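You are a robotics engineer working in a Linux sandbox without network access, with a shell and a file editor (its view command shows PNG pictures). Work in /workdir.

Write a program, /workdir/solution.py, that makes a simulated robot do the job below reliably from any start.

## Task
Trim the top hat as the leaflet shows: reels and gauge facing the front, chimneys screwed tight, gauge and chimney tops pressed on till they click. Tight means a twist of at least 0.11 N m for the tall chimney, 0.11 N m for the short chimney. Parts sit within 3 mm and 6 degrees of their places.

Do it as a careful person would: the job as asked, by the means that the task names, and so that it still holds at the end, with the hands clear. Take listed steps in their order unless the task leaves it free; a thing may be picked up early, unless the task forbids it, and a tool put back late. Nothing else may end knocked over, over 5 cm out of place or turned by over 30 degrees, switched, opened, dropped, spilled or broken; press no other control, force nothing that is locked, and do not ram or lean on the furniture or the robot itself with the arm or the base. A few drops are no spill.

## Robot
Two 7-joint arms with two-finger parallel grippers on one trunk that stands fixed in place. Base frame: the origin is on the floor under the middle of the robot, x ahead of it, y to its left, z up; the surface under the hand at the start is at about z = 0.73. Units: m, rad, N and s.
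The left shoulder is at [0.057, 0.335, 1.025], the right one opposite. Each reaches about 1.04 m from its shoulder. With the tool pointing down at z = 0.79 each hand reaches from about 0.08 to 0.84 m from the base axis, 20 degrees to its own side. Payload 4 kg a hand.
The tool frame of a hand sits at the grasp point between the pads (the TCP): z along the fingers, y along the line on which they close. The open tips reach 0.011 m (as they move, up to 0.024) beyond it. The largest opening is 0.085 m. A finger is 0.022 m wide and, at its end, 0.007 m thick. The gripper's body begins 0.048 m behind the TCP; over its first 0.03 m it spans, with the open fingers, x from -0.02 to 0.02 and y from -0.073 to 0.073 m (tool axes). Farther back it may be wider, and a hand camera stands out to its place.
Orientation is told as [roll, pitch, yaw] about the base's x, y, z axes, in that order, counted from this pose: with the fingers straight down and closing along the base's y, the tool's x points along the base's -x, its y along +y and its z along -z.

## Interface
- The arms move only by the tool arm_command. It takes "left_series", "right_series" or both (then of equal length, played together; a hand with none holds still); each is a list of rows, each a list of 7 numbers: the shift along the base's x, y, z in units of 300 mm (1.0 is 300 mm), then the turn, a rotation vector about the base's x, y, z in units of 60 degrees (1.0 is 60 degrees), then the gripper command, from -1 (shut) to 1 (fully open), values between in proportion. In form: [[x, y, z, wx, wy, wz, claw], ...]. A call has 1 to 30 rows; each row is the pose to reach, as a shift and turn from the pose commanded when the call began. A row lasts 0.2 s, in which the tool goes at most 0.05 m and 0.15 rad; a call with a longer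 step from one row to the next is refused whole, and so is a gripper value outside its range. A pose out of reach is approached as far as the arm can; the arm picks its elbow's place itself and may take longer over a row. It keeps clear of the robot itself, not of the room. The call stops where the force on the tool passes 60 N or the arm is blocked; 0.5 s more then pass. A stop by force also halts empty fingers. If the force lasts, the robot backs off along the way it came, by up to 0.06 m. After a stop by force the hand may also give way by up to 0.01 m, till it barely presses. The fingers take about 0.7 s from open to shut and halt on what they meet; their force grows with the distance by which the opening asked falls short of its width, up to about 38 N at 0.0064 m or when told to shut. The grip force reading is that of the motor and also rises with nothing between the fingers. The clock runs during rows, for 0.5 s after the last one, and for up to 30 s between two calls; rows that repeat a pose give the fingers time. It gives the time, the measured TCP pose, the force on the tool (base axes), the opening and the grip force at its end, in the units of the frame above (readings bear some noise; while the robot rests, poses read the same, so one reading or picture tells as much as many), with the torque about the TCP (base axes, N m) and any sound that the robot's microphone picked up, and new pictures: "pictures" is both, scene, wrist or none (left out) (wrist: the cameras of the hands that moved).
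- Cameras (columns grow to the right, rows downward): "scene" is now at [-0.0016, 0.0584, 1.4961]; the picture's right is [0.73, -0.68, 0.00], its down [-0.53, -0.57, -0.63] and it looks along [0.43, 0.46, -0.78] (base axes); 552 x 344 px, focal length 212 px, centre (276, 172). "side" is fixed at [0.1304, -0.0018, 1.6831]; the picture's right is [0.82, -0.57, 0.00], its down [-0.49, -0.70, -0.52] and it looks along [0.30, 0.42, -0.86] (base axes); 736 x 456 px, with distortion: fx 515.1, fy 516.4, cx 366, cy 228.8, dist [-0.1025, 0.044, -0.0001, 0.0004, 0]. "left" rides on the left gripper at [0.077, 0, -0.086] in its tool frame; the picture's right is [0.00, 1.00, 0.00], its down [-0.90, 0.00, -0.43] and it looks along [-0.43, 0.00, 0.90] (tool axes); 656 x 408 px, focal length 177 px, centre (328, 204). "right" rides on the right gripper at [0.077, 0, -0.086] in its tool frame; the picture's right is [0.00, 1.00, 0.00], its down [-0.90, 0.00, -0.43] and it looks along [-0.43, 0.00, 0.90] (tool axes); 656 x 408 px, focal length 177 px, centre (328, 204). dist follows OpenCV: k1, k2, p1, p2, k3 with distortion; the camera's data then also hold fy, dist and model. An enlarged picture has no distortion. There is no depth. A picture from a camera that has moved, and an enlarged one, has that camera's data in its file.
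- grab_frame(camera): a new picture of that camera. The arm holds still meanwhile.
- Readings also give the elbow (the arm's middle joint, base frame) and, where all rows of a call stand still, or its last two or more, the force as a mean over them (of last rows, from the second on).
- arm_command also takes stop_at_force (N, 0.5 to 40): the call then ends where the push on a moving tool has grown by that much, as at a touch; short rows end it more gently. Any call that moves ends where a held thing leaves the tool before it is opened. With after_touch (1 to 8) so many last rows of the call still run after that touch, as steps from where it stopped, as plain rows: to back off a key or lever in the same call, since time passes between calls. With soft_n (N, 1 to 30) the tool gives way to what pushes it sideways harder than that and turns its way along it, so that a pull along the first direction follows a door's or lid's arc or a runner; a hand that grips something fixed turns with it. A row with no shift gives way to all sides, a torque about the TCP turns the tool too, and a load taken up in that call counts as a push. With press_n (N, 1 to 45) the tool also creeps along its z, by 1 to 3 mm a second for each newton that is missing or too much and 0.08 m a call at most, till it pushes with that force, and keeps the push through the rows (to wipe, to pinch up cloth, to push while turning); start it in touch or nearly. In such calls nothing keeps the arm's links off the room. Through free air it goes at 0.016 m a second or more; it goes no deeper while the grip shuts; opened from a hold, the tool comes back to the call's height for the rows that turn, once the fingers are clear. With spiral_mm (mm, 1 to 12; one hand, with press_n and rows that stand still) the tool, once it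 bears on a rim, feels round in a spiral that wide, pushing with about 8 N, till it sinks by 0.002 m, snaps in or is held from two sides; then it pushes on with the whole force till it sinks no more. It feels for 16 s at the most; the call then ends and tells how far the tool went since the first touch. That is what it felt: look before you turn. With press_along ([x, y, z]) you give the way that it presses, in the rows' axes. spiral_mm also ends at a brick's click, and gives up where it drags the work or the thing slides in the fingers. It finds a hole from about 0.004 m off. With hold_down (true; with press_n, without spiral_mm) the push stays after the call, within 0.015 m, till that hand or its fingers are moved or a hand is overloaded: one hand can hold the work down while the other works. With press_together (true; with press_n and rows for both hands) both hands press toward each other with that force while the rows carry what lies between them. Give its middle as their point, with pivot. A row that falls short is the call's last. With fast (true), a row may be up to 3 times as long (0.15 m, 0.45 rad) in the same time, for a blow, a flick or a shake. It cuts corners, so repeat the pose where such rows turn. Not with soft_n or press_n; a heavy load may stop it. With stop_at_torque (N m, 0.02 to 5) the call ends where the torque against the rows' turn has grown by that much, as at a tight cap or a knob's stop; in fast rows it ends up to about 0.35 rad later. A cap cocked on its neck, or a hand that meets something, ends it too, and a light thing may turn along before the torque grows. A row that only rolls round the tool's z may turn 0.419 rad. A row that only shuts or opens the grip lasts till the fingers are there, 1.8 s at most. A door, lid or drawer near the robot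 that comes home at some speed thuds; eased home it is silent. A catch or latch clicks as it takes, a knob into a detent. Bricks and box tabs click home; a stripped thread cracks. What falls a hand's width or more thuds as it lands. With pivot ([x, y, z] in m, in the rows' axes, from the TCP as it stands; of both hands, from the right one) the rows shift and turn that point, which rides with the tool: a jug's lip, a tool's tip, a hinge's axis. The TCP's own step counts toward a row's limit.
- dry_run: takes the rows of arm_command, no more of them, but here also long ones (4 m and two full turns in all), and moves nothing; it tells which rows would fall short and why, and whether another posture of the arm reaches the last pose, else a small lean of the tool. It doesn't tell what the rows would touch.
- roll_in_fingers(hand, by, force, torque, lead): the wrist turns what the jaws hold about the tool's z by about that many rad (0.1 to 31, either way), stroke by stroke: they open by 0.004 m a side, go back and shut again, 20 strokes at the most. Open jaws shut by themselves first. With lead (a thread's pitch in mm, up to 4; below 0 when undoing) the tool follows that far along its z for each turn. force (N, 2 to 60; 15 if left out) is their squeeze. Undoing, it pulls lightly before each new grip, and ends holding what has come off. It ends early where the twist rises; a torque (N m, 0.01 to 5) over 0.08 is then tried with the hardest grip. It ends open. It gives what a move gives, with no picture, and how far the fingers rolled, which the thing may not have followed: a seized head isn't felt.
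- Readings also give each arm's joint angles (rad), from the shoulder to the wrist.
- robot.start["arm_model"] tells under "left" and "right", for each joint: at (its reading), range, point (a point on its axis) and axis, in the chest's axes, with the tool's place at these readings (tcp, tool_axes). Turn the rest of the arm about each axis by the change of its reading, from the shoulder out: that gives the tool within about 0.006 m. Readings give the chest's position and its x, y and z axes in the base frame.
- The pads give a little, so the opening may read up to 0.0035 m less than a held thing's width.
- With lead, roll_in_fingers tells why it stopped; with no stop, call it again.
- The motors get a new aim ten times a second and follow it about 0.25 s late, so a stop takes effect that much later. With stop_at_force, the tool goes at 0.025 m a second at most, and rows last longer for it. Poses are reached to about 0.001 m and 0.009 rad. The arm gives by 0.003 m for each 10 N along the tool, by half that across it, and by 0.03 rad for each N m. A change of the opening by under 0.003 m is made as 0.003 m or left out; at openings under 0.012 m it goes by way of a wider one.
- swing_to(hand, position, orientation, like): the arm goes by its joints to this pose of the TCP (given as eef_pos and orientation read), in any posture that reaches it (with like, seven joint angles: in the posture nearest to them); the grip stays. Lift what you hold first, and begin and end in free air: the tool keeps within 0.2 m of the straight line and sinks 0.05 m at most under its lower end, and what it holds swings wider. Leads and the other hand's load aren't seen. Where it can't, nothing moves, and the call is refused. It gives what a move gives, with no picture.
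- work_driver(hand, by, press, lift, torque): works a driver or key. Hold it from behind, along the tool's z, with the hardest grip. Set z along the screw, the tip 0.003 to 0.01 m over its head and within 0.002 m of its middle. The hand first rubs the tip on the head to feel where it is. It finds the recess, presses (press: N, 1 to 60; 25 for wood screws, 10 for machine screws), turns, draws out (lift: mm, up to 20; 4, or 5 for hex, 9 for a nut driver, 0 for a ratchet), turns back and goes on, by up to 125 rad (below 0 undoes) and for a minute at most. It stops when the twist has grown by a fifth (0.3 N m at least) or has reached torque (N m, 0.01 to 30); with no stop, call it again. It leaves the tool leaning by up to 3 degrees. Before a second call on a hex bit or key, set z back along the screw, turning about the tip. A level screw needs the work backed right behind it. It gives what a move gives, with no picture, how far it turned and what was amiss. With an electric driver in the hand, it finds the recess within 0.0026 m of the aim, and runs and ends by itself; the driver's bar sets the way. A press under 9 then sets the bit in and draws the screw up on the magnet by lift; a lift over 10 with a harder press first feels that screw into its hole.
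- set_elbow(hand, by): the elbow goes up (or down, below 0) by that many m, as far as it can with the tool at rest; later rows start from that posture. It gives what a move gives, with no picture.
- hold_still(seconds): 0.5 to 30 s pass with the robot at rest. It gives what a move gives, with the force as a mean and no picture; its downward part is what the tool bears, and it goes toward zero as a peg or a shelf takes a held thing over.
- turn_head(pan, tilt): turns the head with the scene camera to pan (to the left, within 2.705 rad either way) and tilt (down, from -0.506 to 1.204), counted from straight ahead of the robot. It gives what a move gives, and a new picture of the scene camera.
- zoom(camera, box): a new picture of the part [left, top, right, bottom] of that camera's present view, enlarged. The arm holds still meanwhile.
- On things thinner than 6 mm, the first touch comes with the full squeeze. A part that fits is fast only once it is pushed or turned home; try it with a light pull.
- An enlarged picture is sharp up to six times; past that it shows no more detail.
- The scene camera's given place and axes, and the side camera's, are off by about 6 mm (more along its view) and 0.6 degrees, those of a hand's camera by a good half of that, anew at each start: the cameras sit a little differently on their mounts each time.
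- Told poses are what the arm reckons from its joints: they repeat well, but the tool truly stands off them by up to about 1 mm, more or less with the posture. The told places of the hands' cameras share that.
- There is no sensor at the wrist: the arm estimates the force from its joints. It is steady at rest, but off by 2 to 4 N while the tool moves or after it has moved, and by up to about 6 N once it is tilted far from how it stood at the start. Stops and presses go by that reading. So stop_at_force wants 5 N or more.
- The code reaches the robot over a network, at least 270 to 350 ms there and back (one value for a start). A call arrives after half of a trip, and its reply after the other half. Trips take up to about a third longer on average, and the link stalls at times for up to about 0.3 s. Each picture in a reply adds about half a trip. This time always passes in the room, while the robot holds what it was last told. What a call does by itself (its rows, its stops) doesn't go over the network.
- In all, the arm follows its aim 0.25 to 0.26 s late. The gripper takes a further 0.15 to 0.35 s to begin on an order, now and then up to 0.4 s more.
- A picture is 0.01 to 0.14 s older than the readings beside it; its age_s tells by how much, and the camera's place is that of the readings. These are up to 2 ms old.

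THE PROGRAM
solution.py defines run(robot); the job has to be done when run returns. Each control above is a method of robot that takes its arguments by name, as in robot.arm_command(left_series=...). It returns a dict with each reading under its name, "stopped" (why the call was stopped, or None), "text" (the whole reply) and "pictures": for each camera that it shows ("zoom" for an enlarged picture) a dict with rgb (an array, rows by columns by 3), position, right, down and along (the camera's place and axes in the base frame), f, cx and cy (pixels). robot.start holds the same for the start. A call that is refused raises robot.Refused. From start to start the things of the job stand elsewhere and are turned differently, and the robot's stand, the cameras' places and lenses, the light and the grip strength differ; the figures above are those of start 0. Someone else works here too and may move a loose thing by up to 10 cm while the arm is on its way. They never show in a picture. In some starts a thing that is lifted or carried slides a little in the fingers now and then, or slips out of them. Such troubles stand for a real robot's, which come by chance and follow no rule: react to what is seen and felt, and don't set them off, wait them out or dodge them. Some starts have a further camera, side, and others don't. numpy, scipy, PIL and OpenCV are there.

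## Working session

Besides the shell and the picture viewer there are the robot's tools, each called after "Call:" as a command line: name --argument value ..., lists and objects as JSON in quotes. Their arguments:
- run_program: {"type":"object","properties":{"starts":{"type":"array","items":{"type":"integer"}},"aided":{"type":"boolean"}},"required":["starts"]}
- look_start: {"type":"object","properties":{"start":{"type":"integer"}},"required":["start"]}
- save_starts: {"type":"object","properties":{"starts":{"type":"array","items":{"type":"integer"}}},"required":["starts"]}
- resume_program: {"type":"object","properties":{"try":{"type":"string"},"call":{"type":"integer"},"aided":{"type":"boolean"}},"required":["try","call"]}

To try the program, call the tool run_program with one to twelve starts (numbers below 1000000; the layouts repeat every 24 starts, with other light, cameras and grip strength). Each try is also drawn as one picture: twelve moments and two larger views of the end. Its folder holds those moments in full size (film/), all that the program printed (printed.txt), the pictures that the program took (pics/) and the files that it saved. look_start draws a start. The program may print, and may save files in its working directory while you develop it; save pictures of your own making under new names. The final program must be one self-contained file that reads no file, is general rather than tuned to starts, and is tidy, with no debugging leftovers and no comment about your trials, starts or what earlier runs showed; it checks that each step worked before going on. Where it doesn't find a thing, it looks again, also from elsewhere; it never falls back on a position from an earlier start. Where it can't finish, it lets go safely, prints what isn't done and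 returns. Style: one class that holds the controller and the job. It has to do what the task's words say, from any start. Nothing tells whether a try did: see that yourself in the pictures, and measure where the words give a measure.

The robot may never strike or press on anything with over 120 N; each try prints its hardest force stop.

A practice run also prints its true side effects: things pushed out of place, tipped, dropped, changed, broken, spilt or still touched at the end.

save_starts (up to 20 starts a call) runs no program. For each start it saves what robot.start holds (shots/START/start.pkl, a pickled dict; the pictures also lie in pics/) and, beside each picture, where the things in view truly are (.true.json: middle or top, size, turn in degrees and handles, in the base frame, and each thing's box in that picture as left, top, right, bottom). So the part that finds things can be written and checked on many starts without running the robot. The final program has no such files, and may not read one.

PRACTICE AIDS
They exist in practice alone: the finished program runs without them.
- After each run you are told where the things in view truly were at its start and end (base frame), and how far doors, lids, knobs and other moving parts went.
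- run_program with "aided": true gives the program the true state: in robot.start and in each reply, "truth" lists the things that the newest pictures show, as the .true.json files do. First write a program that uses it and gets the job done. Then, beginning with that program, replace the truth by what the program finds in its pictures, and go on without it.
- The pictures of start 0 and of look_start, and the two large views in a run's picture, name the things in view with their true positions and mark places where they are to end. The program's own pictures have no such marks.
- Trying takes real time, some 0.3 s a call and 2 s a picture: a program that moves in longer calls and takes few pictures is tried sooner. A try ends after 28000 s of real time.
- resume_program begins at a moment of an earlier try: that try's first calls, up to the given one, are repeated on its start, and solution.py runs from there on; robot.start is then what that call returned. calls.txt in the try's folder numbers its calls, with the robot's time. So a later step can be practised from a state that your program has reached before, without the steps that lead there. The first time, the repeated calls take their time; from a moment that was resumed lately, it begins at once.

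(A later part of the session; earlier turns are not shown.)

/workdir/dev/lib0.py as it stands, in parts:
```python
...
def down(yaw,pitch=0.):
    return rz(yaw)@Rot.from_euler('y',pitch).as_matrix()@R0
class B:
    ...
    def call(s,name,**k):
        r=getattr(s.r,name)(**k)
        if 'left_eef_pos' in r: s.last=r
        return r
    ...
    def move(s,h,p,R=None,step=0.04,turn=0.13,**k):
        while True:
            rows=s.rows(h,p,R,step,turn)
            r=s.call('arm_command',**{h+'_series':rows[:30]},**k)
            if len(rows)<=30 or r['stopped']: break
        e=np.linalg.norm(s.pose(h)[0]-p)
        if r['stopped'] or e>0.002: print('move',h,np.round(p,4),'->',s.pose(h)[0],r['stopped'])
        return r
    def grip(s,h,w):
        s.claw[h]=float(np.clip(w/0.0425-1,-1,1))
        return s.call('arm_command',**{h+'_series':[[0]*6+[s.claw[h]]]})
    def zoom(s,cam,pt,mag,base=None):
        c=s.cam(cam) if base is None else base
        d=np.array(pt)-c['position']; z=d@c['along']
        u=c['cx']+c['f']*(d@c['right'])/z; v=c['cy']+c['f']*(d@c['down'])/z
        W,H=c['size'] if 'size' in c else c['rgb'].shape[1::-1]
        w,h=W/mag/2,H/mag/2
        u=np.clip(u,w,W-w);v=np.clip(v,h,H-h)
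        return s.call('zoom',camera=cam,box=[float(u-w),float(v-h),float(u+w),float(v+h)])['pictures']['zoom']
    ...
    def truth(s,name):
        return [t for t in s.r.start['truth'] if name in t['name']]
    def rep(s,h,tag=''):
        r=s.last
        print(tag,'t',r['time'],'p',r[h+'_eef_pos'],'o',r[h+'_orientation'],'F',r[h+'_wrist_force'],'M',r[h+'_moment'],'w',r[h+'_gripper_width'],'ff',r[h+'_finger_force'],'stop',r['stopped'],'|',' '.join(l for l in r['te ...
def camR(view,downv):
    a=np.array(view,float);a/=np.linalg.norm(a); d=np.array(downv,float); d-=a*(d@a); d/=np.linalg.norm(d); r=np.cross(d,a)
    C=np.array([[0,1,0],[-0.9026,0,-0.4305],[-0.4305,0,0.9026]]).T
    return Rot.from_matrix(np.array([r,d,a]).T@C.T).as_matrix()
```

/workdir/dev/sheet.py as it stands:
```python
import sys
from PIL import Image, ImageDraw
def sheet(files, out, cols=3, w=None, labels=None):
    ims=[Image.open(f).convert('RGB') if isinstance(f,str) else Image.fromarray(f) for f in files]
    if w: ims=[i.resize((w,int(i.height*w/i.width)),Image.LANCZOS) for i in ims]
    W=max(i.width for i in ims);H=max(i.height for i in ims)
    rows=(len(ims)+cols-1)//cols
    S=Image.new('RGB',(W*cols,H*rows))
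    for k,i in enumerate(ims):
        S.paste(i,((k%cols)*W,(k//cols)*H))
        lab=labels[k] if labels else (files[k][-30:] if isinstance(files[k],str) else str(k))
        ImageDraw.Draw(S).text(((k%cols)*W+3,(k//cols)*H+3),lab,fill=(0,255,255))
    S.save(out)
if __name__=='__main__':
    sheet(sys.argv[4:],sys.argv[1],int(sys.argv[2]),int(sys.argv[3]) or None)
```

View /workdir/dev/a.png

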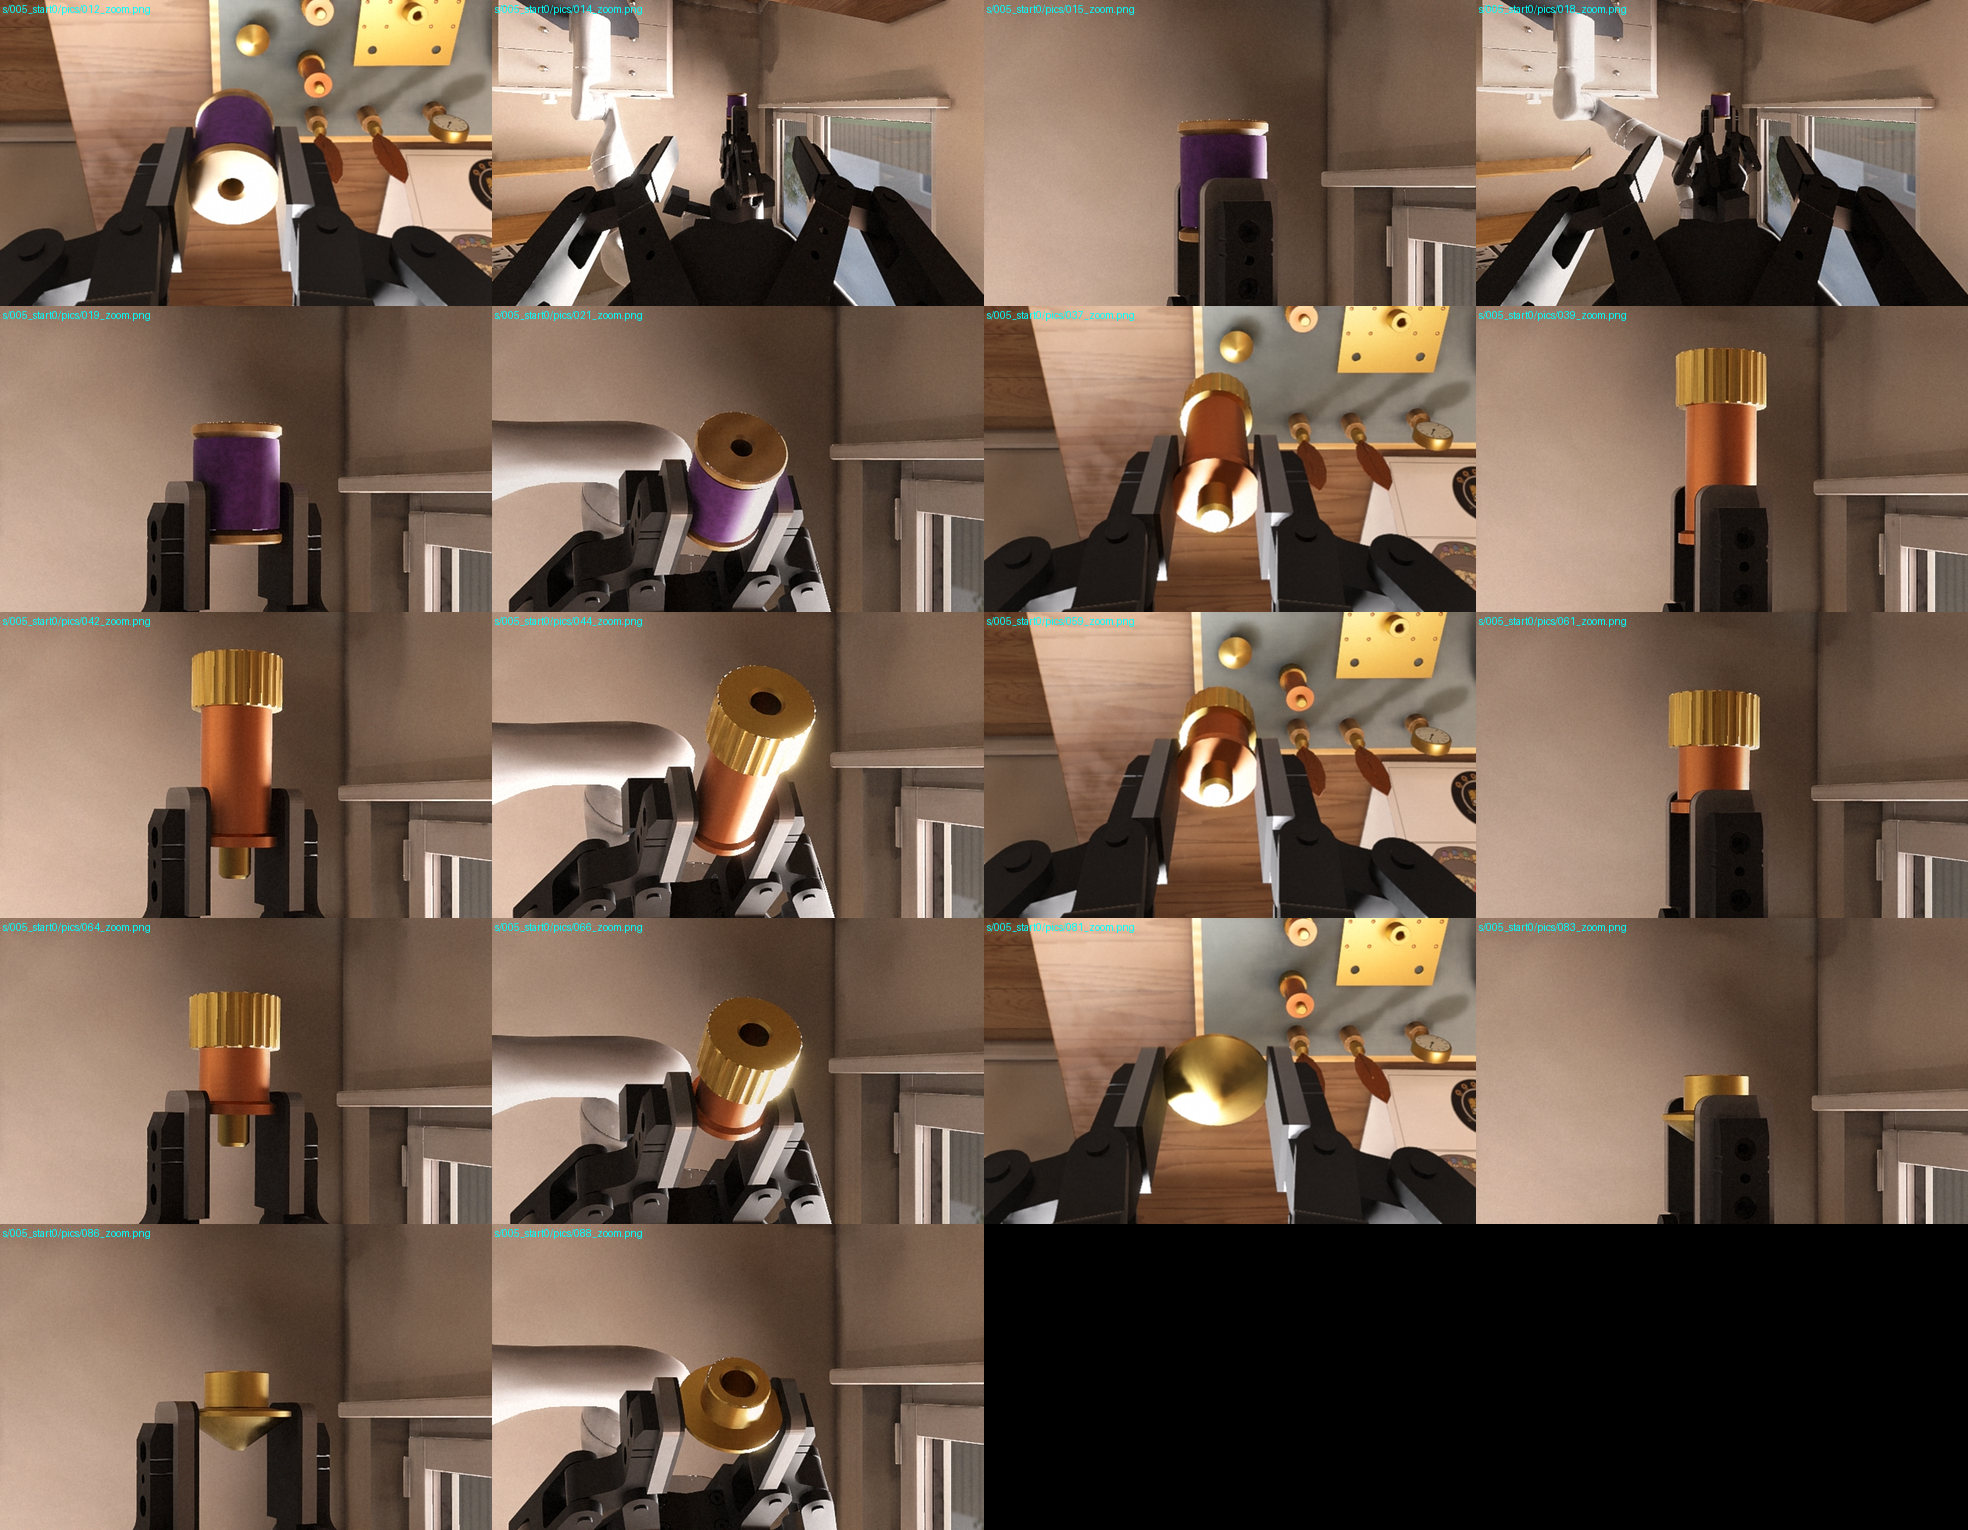

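```bash
cd /workdir; cat > dev/t3.py <<'EOF'
def run(robot):
    b=B(robot)
    T=np.array([0.42,0.10,1.03])
    v=np.array([0.3,-1,0]);v/=np.linalg.norm(v)
    R=camR(v,[0,0,1])
    lp=T-v*0.24-R@[0.077,0,-0.086]
    park=lp+[-0.05,0.4,0]
    b.move('right',[0.42,0.0,1.08],down(0))
    # ball: left hand brings it over
    c=np.array(b.truth('ball')[0]['centre']); 
    b.grip('left',0.045)
    b.move('left',[c[0],c[1],0.95],down(np.pi/2)); b.move('left',[c[0],c[1],0.762]); b.grip('left',0); b.rep('left','ball')
    b.move('left',[c[0],c[1],0.95]); b.move('left',[0.38,0.11,0.95],down(0)); b.move('left',[0.38,0.11,0.7715]); b.grip('left',0.045); b.move('left',[0.38,0.11,0.95]); b.grip('left',0.085)
    b.move('left',park,R); b.rep('left')
    for name,top,w in [('ball',0.006,0.05),('gauge',0.0,0.06),('feather',0.015,0.03),('crown',0.009,0.04)]:
        t=b.truth(name)[0]; c=np.array(t['centre']); c[2]=t['foot_top_z'][1]+top
        yaw=0
        if name=='ball': c=np.array([0.38,0.11,0.773])
        if name=='crown': c[0]-=0.019
        if name=='feather': yaw=np.pi/2; c[2]=0.85
        b.grip('right',w)
        b.move('right',[c[0],c[1],0.95],down(yaw)); b.move('right',c,None)
        b.grip('right',0); b.rep('right',name)
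        b.move('right',[c[0],c[1],0.95],None); b.rep('right',name)
        up=0.05 if name=='feather' else 0.02
        b.move('right',T+[0,0,up],down(0))
        b.zoom('right',T-[0,0,0.0],3)
        b.move('left',lp,R)
        mg=6 if name not in('feather','crown') else 4
        b.zoom('left',T+[0,0,-0.01],mg)
        b.move('right',T+[0,0,up],down(np.pi/2))
        b.zoom('left',T+[0,0,-0.01],mg)
        b.move('right',T+[0,-0.02,up],down(np.pi/2,0.9))
        b.zoom('left',T+[0,0,-0.0],mg)
        b.move('left',park,R)
        b.move('right',[c[0],c[1],0.95],down(yaw)); b.move('right',c+[0,0,0.001],None); b.grip('right',w); b.move('right',[c[0],c[1],0.95],None)
    # the hand itself
    b.move('right',[0.42,-0.05,1.0],down(0))
    R2=camR([0,-1,0],[0,0,1])
    b.move('left',np.array([0.42,0.3,1.08])-R2@[0.077,0,-0.086],R2)
    b.move('left',np.array([0.42,0.3,1.08])-R2@[0.077,0,-0.086],camR([0,-1,0],[0,0,1]))
    b.grip('right',0.085)
    b.zoom('scene',[0.42,-0.05,1.08],2.5,b.call('turn_head',pan=-0.1,tilt=0.8)['pictures']['scene'])
    R3=camR([0,-1,-0.5],[0,0,1])
    b.move('left',np.array([0.42,0.3,1.09])-R3@[0.077,0,-0.086],R3)
    b.zoom('left',[0.42,-0.05,1.09],2.2)
    b.move('right',[0.42,-0.05,1.0],down(np.pi/2))
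    b.zoom('left',[0.42,-0.05,1.09],2.2)
    b.grip('right',0.027)
    b.zoom('left',[0.42,-0.05,1.09],2.2)
EOF
cat dev/lib0.py dev/t3.py > solution.py
```

```text
(no output)
```

Call:
run_program --starts '[0]' --aided true

```text
start 0: the program ran to its end; ended at 175 s after 96 calls; force stops 0; side effects: none; picture: runs/006_start0/film.png
truly, at the start (base frame, m): felt top hat middle [0.45, 0.5, 0.794], turned -90.0 degrees; leather hatband middle [0.45, 0.874, 0.756], turned 45.0 degrees; red thread reel middle [0.306, 0.231, 0.757], turned -172.0 degrees; yellow thread reel middle [0.325, 0.35, 0.757], turned -90.0 degrees; green thread reel middle [0.33, 0.17, 0.757], turned -90.0 degrees; blue thread reel middle [0.308, 0.3, 0.757], turned -67.0 degrees; purple thread reel middle [0.385, 0.195, 0.757], turned -90.0 degrees; copper feather middle [0.575, 0.245, 0.8], turned -90.0 degrees; copper feather middle [0.575, 0.185, 0.8], turned -90.0 degrees; crown plate middle [0.476, 0.275, 0.748], turned -90.0 degrees; tall chimney middle [0.51, 0.175, 0.773], turned -90.0 degrees; cone cowl middle [0.481, 0.114, 0.751], turned -6.0 degrees; short chimney middle [0.445, 0.175, 0.762], turned -90.0 degrees; ball whistle middle [0.266, 0.521, 0.743], turned -118.0 degrees; steam gauge middle [0.57, 0.32, 0.769], turned -90.0 degrees; grey project board middle [0.45, 0.5, 0.746], turned -90.0 degrees
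truly, at the end (base frame, m): felt top hat middle [0.45, 0.5, 0.794], turned -90.0 degrees; leather hatband middle [0.45, 0.874, 0.756], turned 45.0 degrees; red thread reel middle [0.306, 0.231, 0.757], turned -172.0 degrees; yellow thread reel middle [0.325, 0.35, 0.757], turned -90.0 degrees; green thread reel middle [0.33, 0.17, 0.757], turned -90.0 degrees; blue thread reel middle [0.308, 0.3, 0.757], turned -67.0 degrees; purple thread reel middle [0.385, 0.196, 0.757], turned -90.0 degrees; copper feather middle [0.575, 0.245, 0.8], turned -90.0 degrees; copper feather middle [0.575, 0.185, 0.8], turned -90.0 degrees; crown plate middle [0.475, 0.273, 0.748], turned -94.0 degrees; tall chimney middle [0.51, 0.175, 0.773], turned -90.0 degrees; cone cowl middle [0.481, 0.114, 0.751], turned -6.0 degrees; short chimney middle [0.445, 0.175, 0.762], turned -90.0 degrees; ball whistle middle [0.355, 0.174, 0.749], turned -17.0 degrees; steam gauge middle [0.57, 0.32, 0.769], turned -90.0 degrees
7 p [0.4871, 0.2282, 0.9415] o [0.007, -0.01, -0.004] F [0.2, 0.0, 0.5] M [0.12, 0.06, 0.0] w 0.0 ff 27.4 stop None | right hand out of reach, approached as far as the arm can: row 1 (row 1: joint 4 at its end (1 is at the shoulder); short by 0.03 m and 0.0 rad) right joints allow a turn about the tool's z of: [5.236, -0.873]
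move right [0.42 0.1  1.05] -> [0.4185 0.0991 1.049 ] None
move right [0.42 0.08 1.05] -> [0.4179 0.0985 1.0484] None
move right [0.57 0.32 0.95] -> [0.4829 0.1943 1.0056] None
move right [0.57 0.32 0.8 ] -> [0.484  0.1949 1.0036] None
move right [0.57 0.32 0.95] -> [0.4839 0.1949 1.0039] None
move right [0.575 0.245 0.95 ] -> [0.4866 0.1964 1.0008] None
move right [0.575 0.245 0.85 ] -> [0.4965 0.2018 0.9799] None
feather t 100.2 p [0.4965, 0.2018, 0.98] o [0.002, -0.007, 0.85] F [1.1, 1.6, -0.5] M [-0.18, 0.23, 0.01] w 0.0 ff 29.4 stop None | right joints allow a turn about the tool's z of: [6.109, 0.0]
move right [0.575 0.245 0.95 ] -> [0.4965 0.2018 0.98  ] None
feather t 101.2 p [0.4965, 0.2018, 0.98] o [0.002, -0.007, 0.85] F [1.1, 1.6, -0.4] M [-0.18, 0.24, 0.0] w 0.0 ff 29.4 stop None | right hand out of reach, approached as far as the arm can: row 1 (row 1: joint 4, 7 at its end (1 is at the shoulder); short by 0.032 m and 0.0 rad) right joints allow a turn about the tool's z of: [6.109, 0.0]
move right [0.42 0.08 1.08] -> [0.4184 0.0992 1.0796] None
move right [0.575 0.245 0.95 ] -> [0.4202 0.1016 1.0764] None
move right [0.575 0.245 0.851] -> [0.4278 0.1098 1.0617] None
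move right [0.575 0.245 0.95 ] -> [0.4326 0.1143 1.0557] None
move right [0.457 0.275 0.95 ] -> [0.4503 0.2379 0.9733] None
crown t 128.3 p [0.4579, 0.2744, 0.7671] o [0.003, -0.003, 0.312] F [2.7, -0.2, -0.2] M [0.17, 0.54, 0.18] w 0.02 ff 38.0 stop None | right joints allow a turn about the tool's z of: [5.236, -0.698]
move right [0.457 0.275 0.95 ] -> [0.4562 0.2743 0.8649] None
crown t 129.9 p [0.4562, 0.2743, 0.8649] o [0.007, -0.007, 0.313] F [2.0, 1.2, -0.9] M [-0.07, 0.38, 0.04] w 0.02 ff 37.8 stop None | right hand out of reach, approached as far as the arm can: row 3 (row 3: joint 4 at its end (1 is at the shoulder); short by 0.013 m and 0.0 rad) right joints allow a turn about the tool's z of: [5.411, -0.698]
move right [0.42 0.1  1.05] -> [0.4181 0.0992 1.0492] None
move right [0.42 0.08 1.05] -> [0.4178 0.0983 1.0485] None
move right [0.457 0.275 0.95 ] -> [0.449  0.2437 0.9657] None
move right [0.457 0.275 0.95 ] -> [0.4559 0.2731 0.877 ] None
```

```bash
cd /workdir; cat runs/006_start0/printed.txt | cut -c1-200; python3 dev/sheet.py dev/a.png 4 492 $(ls runs/006_start0/pics/*zoom.png)
```

```text
move left [0.266 0.521 0.95 ] -> [0.3023 0.5125 1.0405] None
ball t 9.8 p [0.266, 0.5209, 0.763] o [-0.005, -0.009, 0.579] F [0.4, 0.6, 1.7] M [0.18, -0.12, 0.13] w 0.0216 ff 37.7 stop None | left joints allow a turn about the tool's z of: [6.283, -1.396]
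move left [0.38   0.11   0.7715] -> [0.3792 0.1102 0.8836] None
 t 29.9 p [0.3337, 0.6232, 1.0633] o [-0.007, -1.126, -1.274] F [-1.4, 2.9, -2.0] M [-0.14, -0.26, 0.33] w 0.0848 ff 0.1 stop None | left joints allow a turn about the tool's z of: [5.061, -2.269]
ball t 36.9 p [0.3807, 0.1094, 0.7732] o [-0.002, 0.002, 0.0] F [2.5, -0.3, -0.4] M [0.34, 0.42, 0.06] w 0.0 ff 29.9 stop None | right joints allow a turn about the tool's z of: [6.109, -1.571]
ball t 38.8 p [0.3797, 0.1103, 0.9509] o [0.0, 0.0, 0.0] F [0.8, 0.2, 0.8] M [-0.03, 0.19, 0.01] w 0.0 ff 30.2 stop None | right joints allow a turn about the tool's z of: [5.934, -1.396]
move right [0.42 0.08 1.05] -> [0.4178 0.0992 1.0489] None
move right [0.57 0.32 0.95] -> [0.4834 0.2243 0.9495] None
move right [0.57  0.32  0.799] -> [0.4866 0.2277 0.9414] None
gauge t 70.5 p [0.4865, 0.2277, 0.9415] o [0.005, -0.009, -0.004] F [0.1, -0.2, 0.5] M [0.09, 0.02, 0.05] w 0.0 ff 27.5 stop None | right joints allow a turn about the tool's z of: [5.236, -0.873]
move right [0.57 0.32 0.95] -> [0.4871 0.2282 0.9415] None
gauge t 71.7 p [0.4871, 0.2282, 0.9415] o [0.007, -0.01, -0.004] F [0.2, 0.0, 0.5] M [0.12, 0.06, 0.0] w 0.0 ff 27.4 stop None | right hand out of reach, approached as far as the arm can: row 1 (row 1
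move right [0.42 0.1  1.05] -> [0.4185 0.0991 1.049 ] None
move right [0.42 0.08 1.05] -> [0.4179 0.0985 1.0484] None
move right [0.57 0.32 0.95] -> [0.4829 0.1943 1.0056] None
move right [0.57 0.32 0.8 ] -> [0.484  0.1949 1.0036] None
move right [0.57 0.32 0.95] -> [0.4839 0.1949 1.0039] None
move right [0.575 0.245 0.95 ] -> [0.4866 0.1964 1.0008] None
move right [0.575 0.245 0.85 ] -> [0.4965 0.2018 0.9799] None
feather t 100.2 p [0.4965, 0.2018, 0.98] o [0.002, -0.007, 0.85] F [1.1, 1.6, -0.5] M [-0.18, 0.23, 0.01] w 0.0 ff 29.4 stop None | right joints allow a turn about the tool's z of: [6.109, 0.0]
move right [0.575 0.245 0.95 ] -> [0.4965 0.2018 0.98  ] None
feather t 101.2 p [0.4965, 0.2018, 0.98] o [0.002, -0.007, 0.85] F [1.1, 1.6, -0.4] M [-0.18, 0.24, 0.0] w 0.0 ff 29.4 stop None | right hand out of reach, approached as far as the arm can: row 1 (row
move right [0.42 0.08 1.08] -> [0.4184 0.0992 1.0796] None
move right [0.575 0.245 0.95 ] -> [0.4202 0.1016 1.0764] None
move right [0.575 0.245 0.851] -> [0.4278 0.1098 1.0617] None
move right [0.575 0.245 0.95 ] -> [0.4326 0.1143 1.0557] None
move right [0.457 0.275 0.95 ] -> [0.4503 0.2379 0.9733] None
crown t 128.3 p [0.4579, 0.2744, 0.7671] o [0.003, -0.003, 0.312] F [2.7, -0.2, -0.2] M [0.17, 0.54, 0.18] w 0.02 ff 38.0 stop None | right joints allow a turn about the tool's z of: [5.236, -0.698]
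move right [0.457 0.275 0.95 ] -> [0.4562 0.2743 0.8649] None
crown t 129.9 p [0.4562, 0.2743, 0.8649] o [0.007, -0.007, 0.313] F [2.0, 1.2, -0.9] M [-0.07, 0.38, 0.04] w 0.02 ff 37.8 stop None | right hand out of reach, approached as far as the arm can: row 3 (
move right [0.42 0.1  1.05] -> [0.4181 0.0992 1.0492] None
move right [0.42 0.08 1.05] -> [0.4178 0.0983 1.0485] None
move right [0.457 0.275 0.95 ] -> [0.449  0.2437 0.9657] None
move right [0.457 0.275 0.95 ] -> [0.4559 0.2731 0.877 ] None
```

View /workdir/dev/a.png

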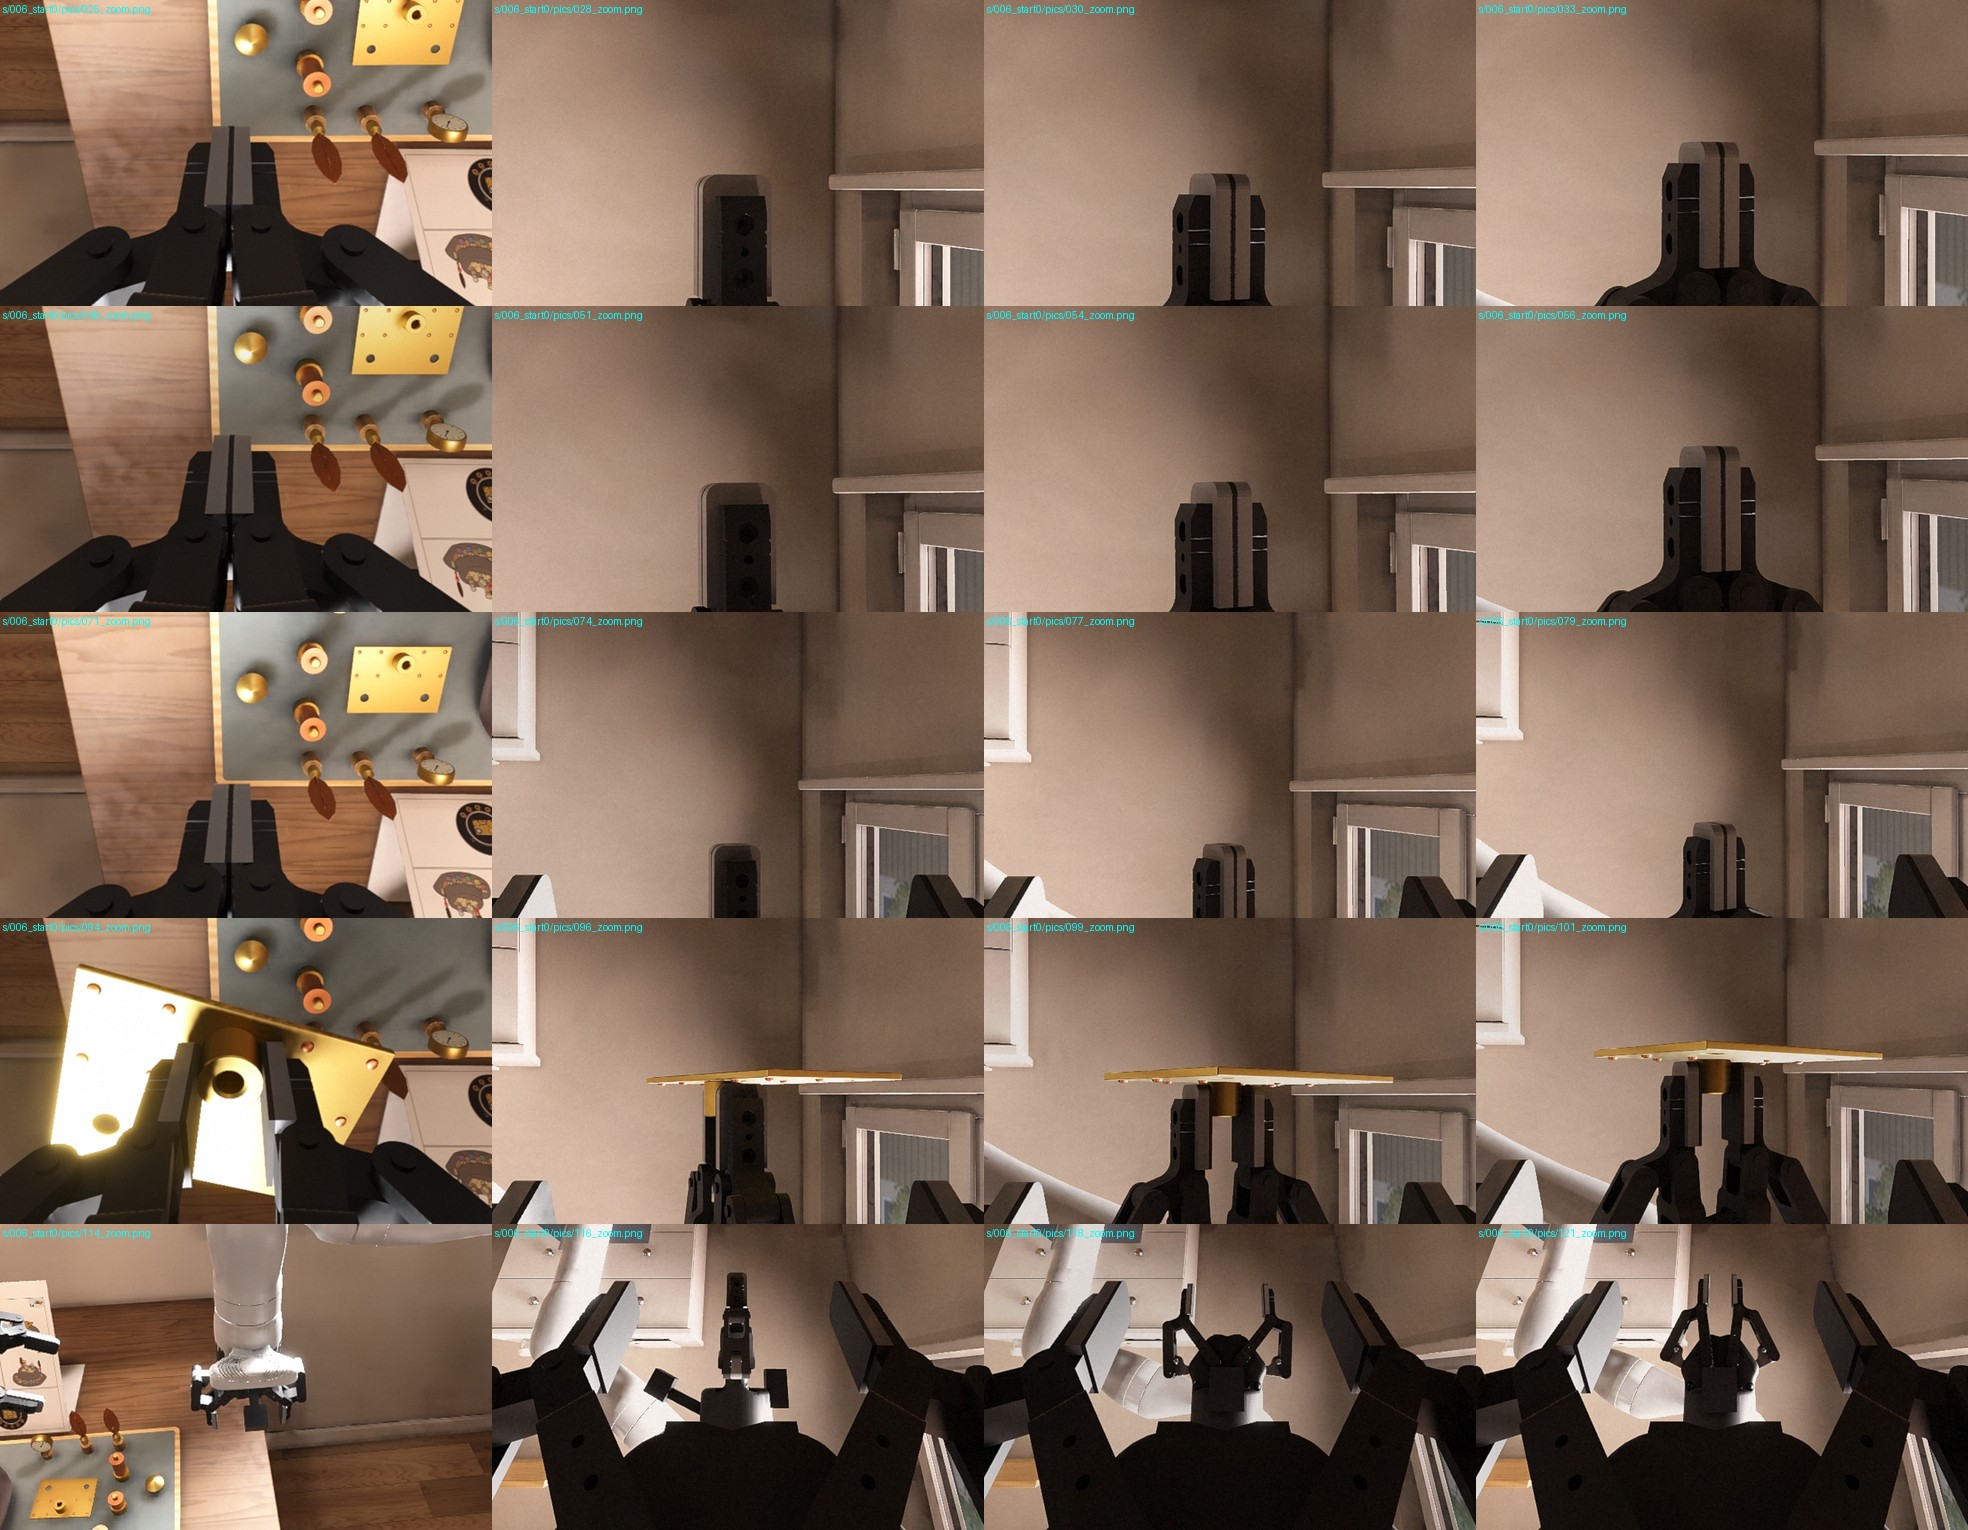

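```bash
cd /workdir; cat > dev/util.py <<'EOF'
import json, numpy as np, cv2, glob, sys
from PIL import Image, ImageDraw
sys.path.insert(0,'/workdir/dev')
from sheet import sheet
def load(f):
    c=json.load(open(f.replace('.png','.json')))
    for k in ('position','right','down','along'): c[k]=np.array(c[k])
    c['rgb']=np.array(Image.open(f).convert('RGB')); return c
def proj(c,P):
    d=np.asarray(P)-c['position']; z=d@c['along']
    return np.stack([c['cx']+c['f']*(d@c['right'])/z,c['cy']+c['f']*(d@c['down'])/z],-1)
def ortho(c,O,U,V,ur,vr,s,step=10,gamma=1.0):
    """plane O+u U+v V (mm) with a grid; s px per mm"""
    u=np.arange(ur[0],ur[1],1/s); v=np.arange(vr[1],vr[0],-1/s)
    P=np.array(O)+u[None,:,None]*np.array(U)/1000+v[:,None,None]*np.array(V)/1000
    q=(proj(c,P)-0.5).astype(np.float32)
    im=cv2.remap(c['rgb'],q[...,0],q[...,1],cv2.INTER_CUBIC)
    im=(255*(im/255.)**gamma).astype(np.uint8)
    o=im.copy()
    for a in range(int(np.ceil(ur[0]/step))*step,int(ur[1]),step):
        x=int(round((a-ur[0])*s)); cv2.line(o,(x,0),(x,im.shape[0]),(0,255,255),1); cv2.putText(im,str(a),(x+2,10),0,0.33,(0,255,0))
    for a in range(int(np.ceil(vr[0]/step))*step,int(vr[1]),step):
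        y=int(round((vr[1]-a)*s)); cv2.line(o,(0,y),(im.shape[1],y),(0,255,255),1); cv2.putText(im,str(a),(2,y-2),0,0.33,(0,255,0))
    return cv2.addWeighted(im,0.75,o,0.25,0)
EOF
python3 - <<'EOF'
import sys; sys.path.insert(0,'dev')
from util import *
d='runs/006_start0/pics/'
ims=[ortho(load(d+f'{n}_zoom.png'),[0.42,-0.05,1.0],[-1,0,0],[0,0,1],(-110,110),(-40,190),2.6,10,0.45) for n in (116,118,121)]
sheet(ims,'dev/a.png',3)
EOF
```

```text
(no output)
```

View /workdir/dev/a.png

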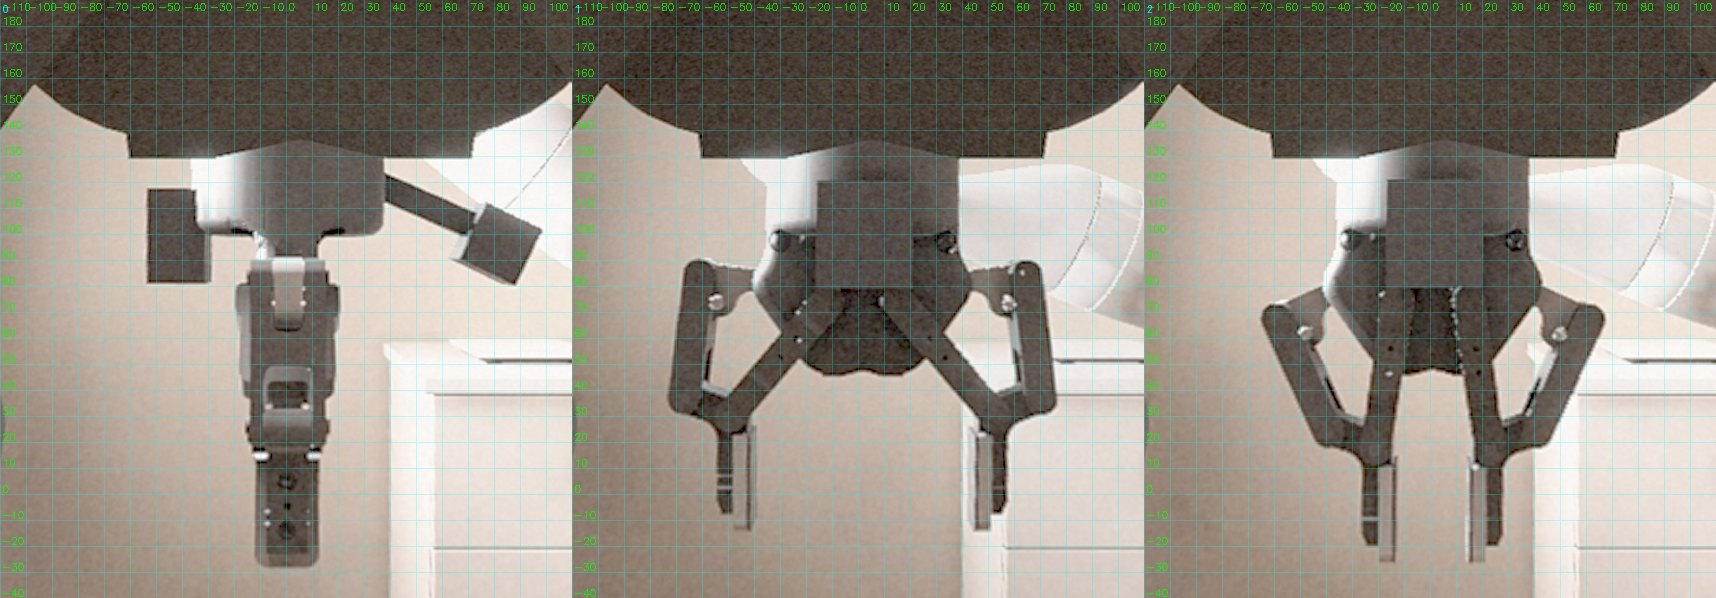

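```bash
cd /workdir; python3 - <<'EOF'
import sys; sys.path.insert(0,'dev')
from util import *
d='runs/005_start0/pics/'
ims=[]
for n,vr in (('019',(-45,15)),('042',(-70,10)),('064',(-50,10)),('086',(-40,20))):
    c=load(d+f'{n}_zoom.png')
    ims.append(ortho(c,[0.42,0.10,1.05],-c['right'],[0,0,1],(-24,24),(-70,10),10,5,0.7))
sheet(ims,'dev/a.png',4)
EOF
```

```text
(no output)
```

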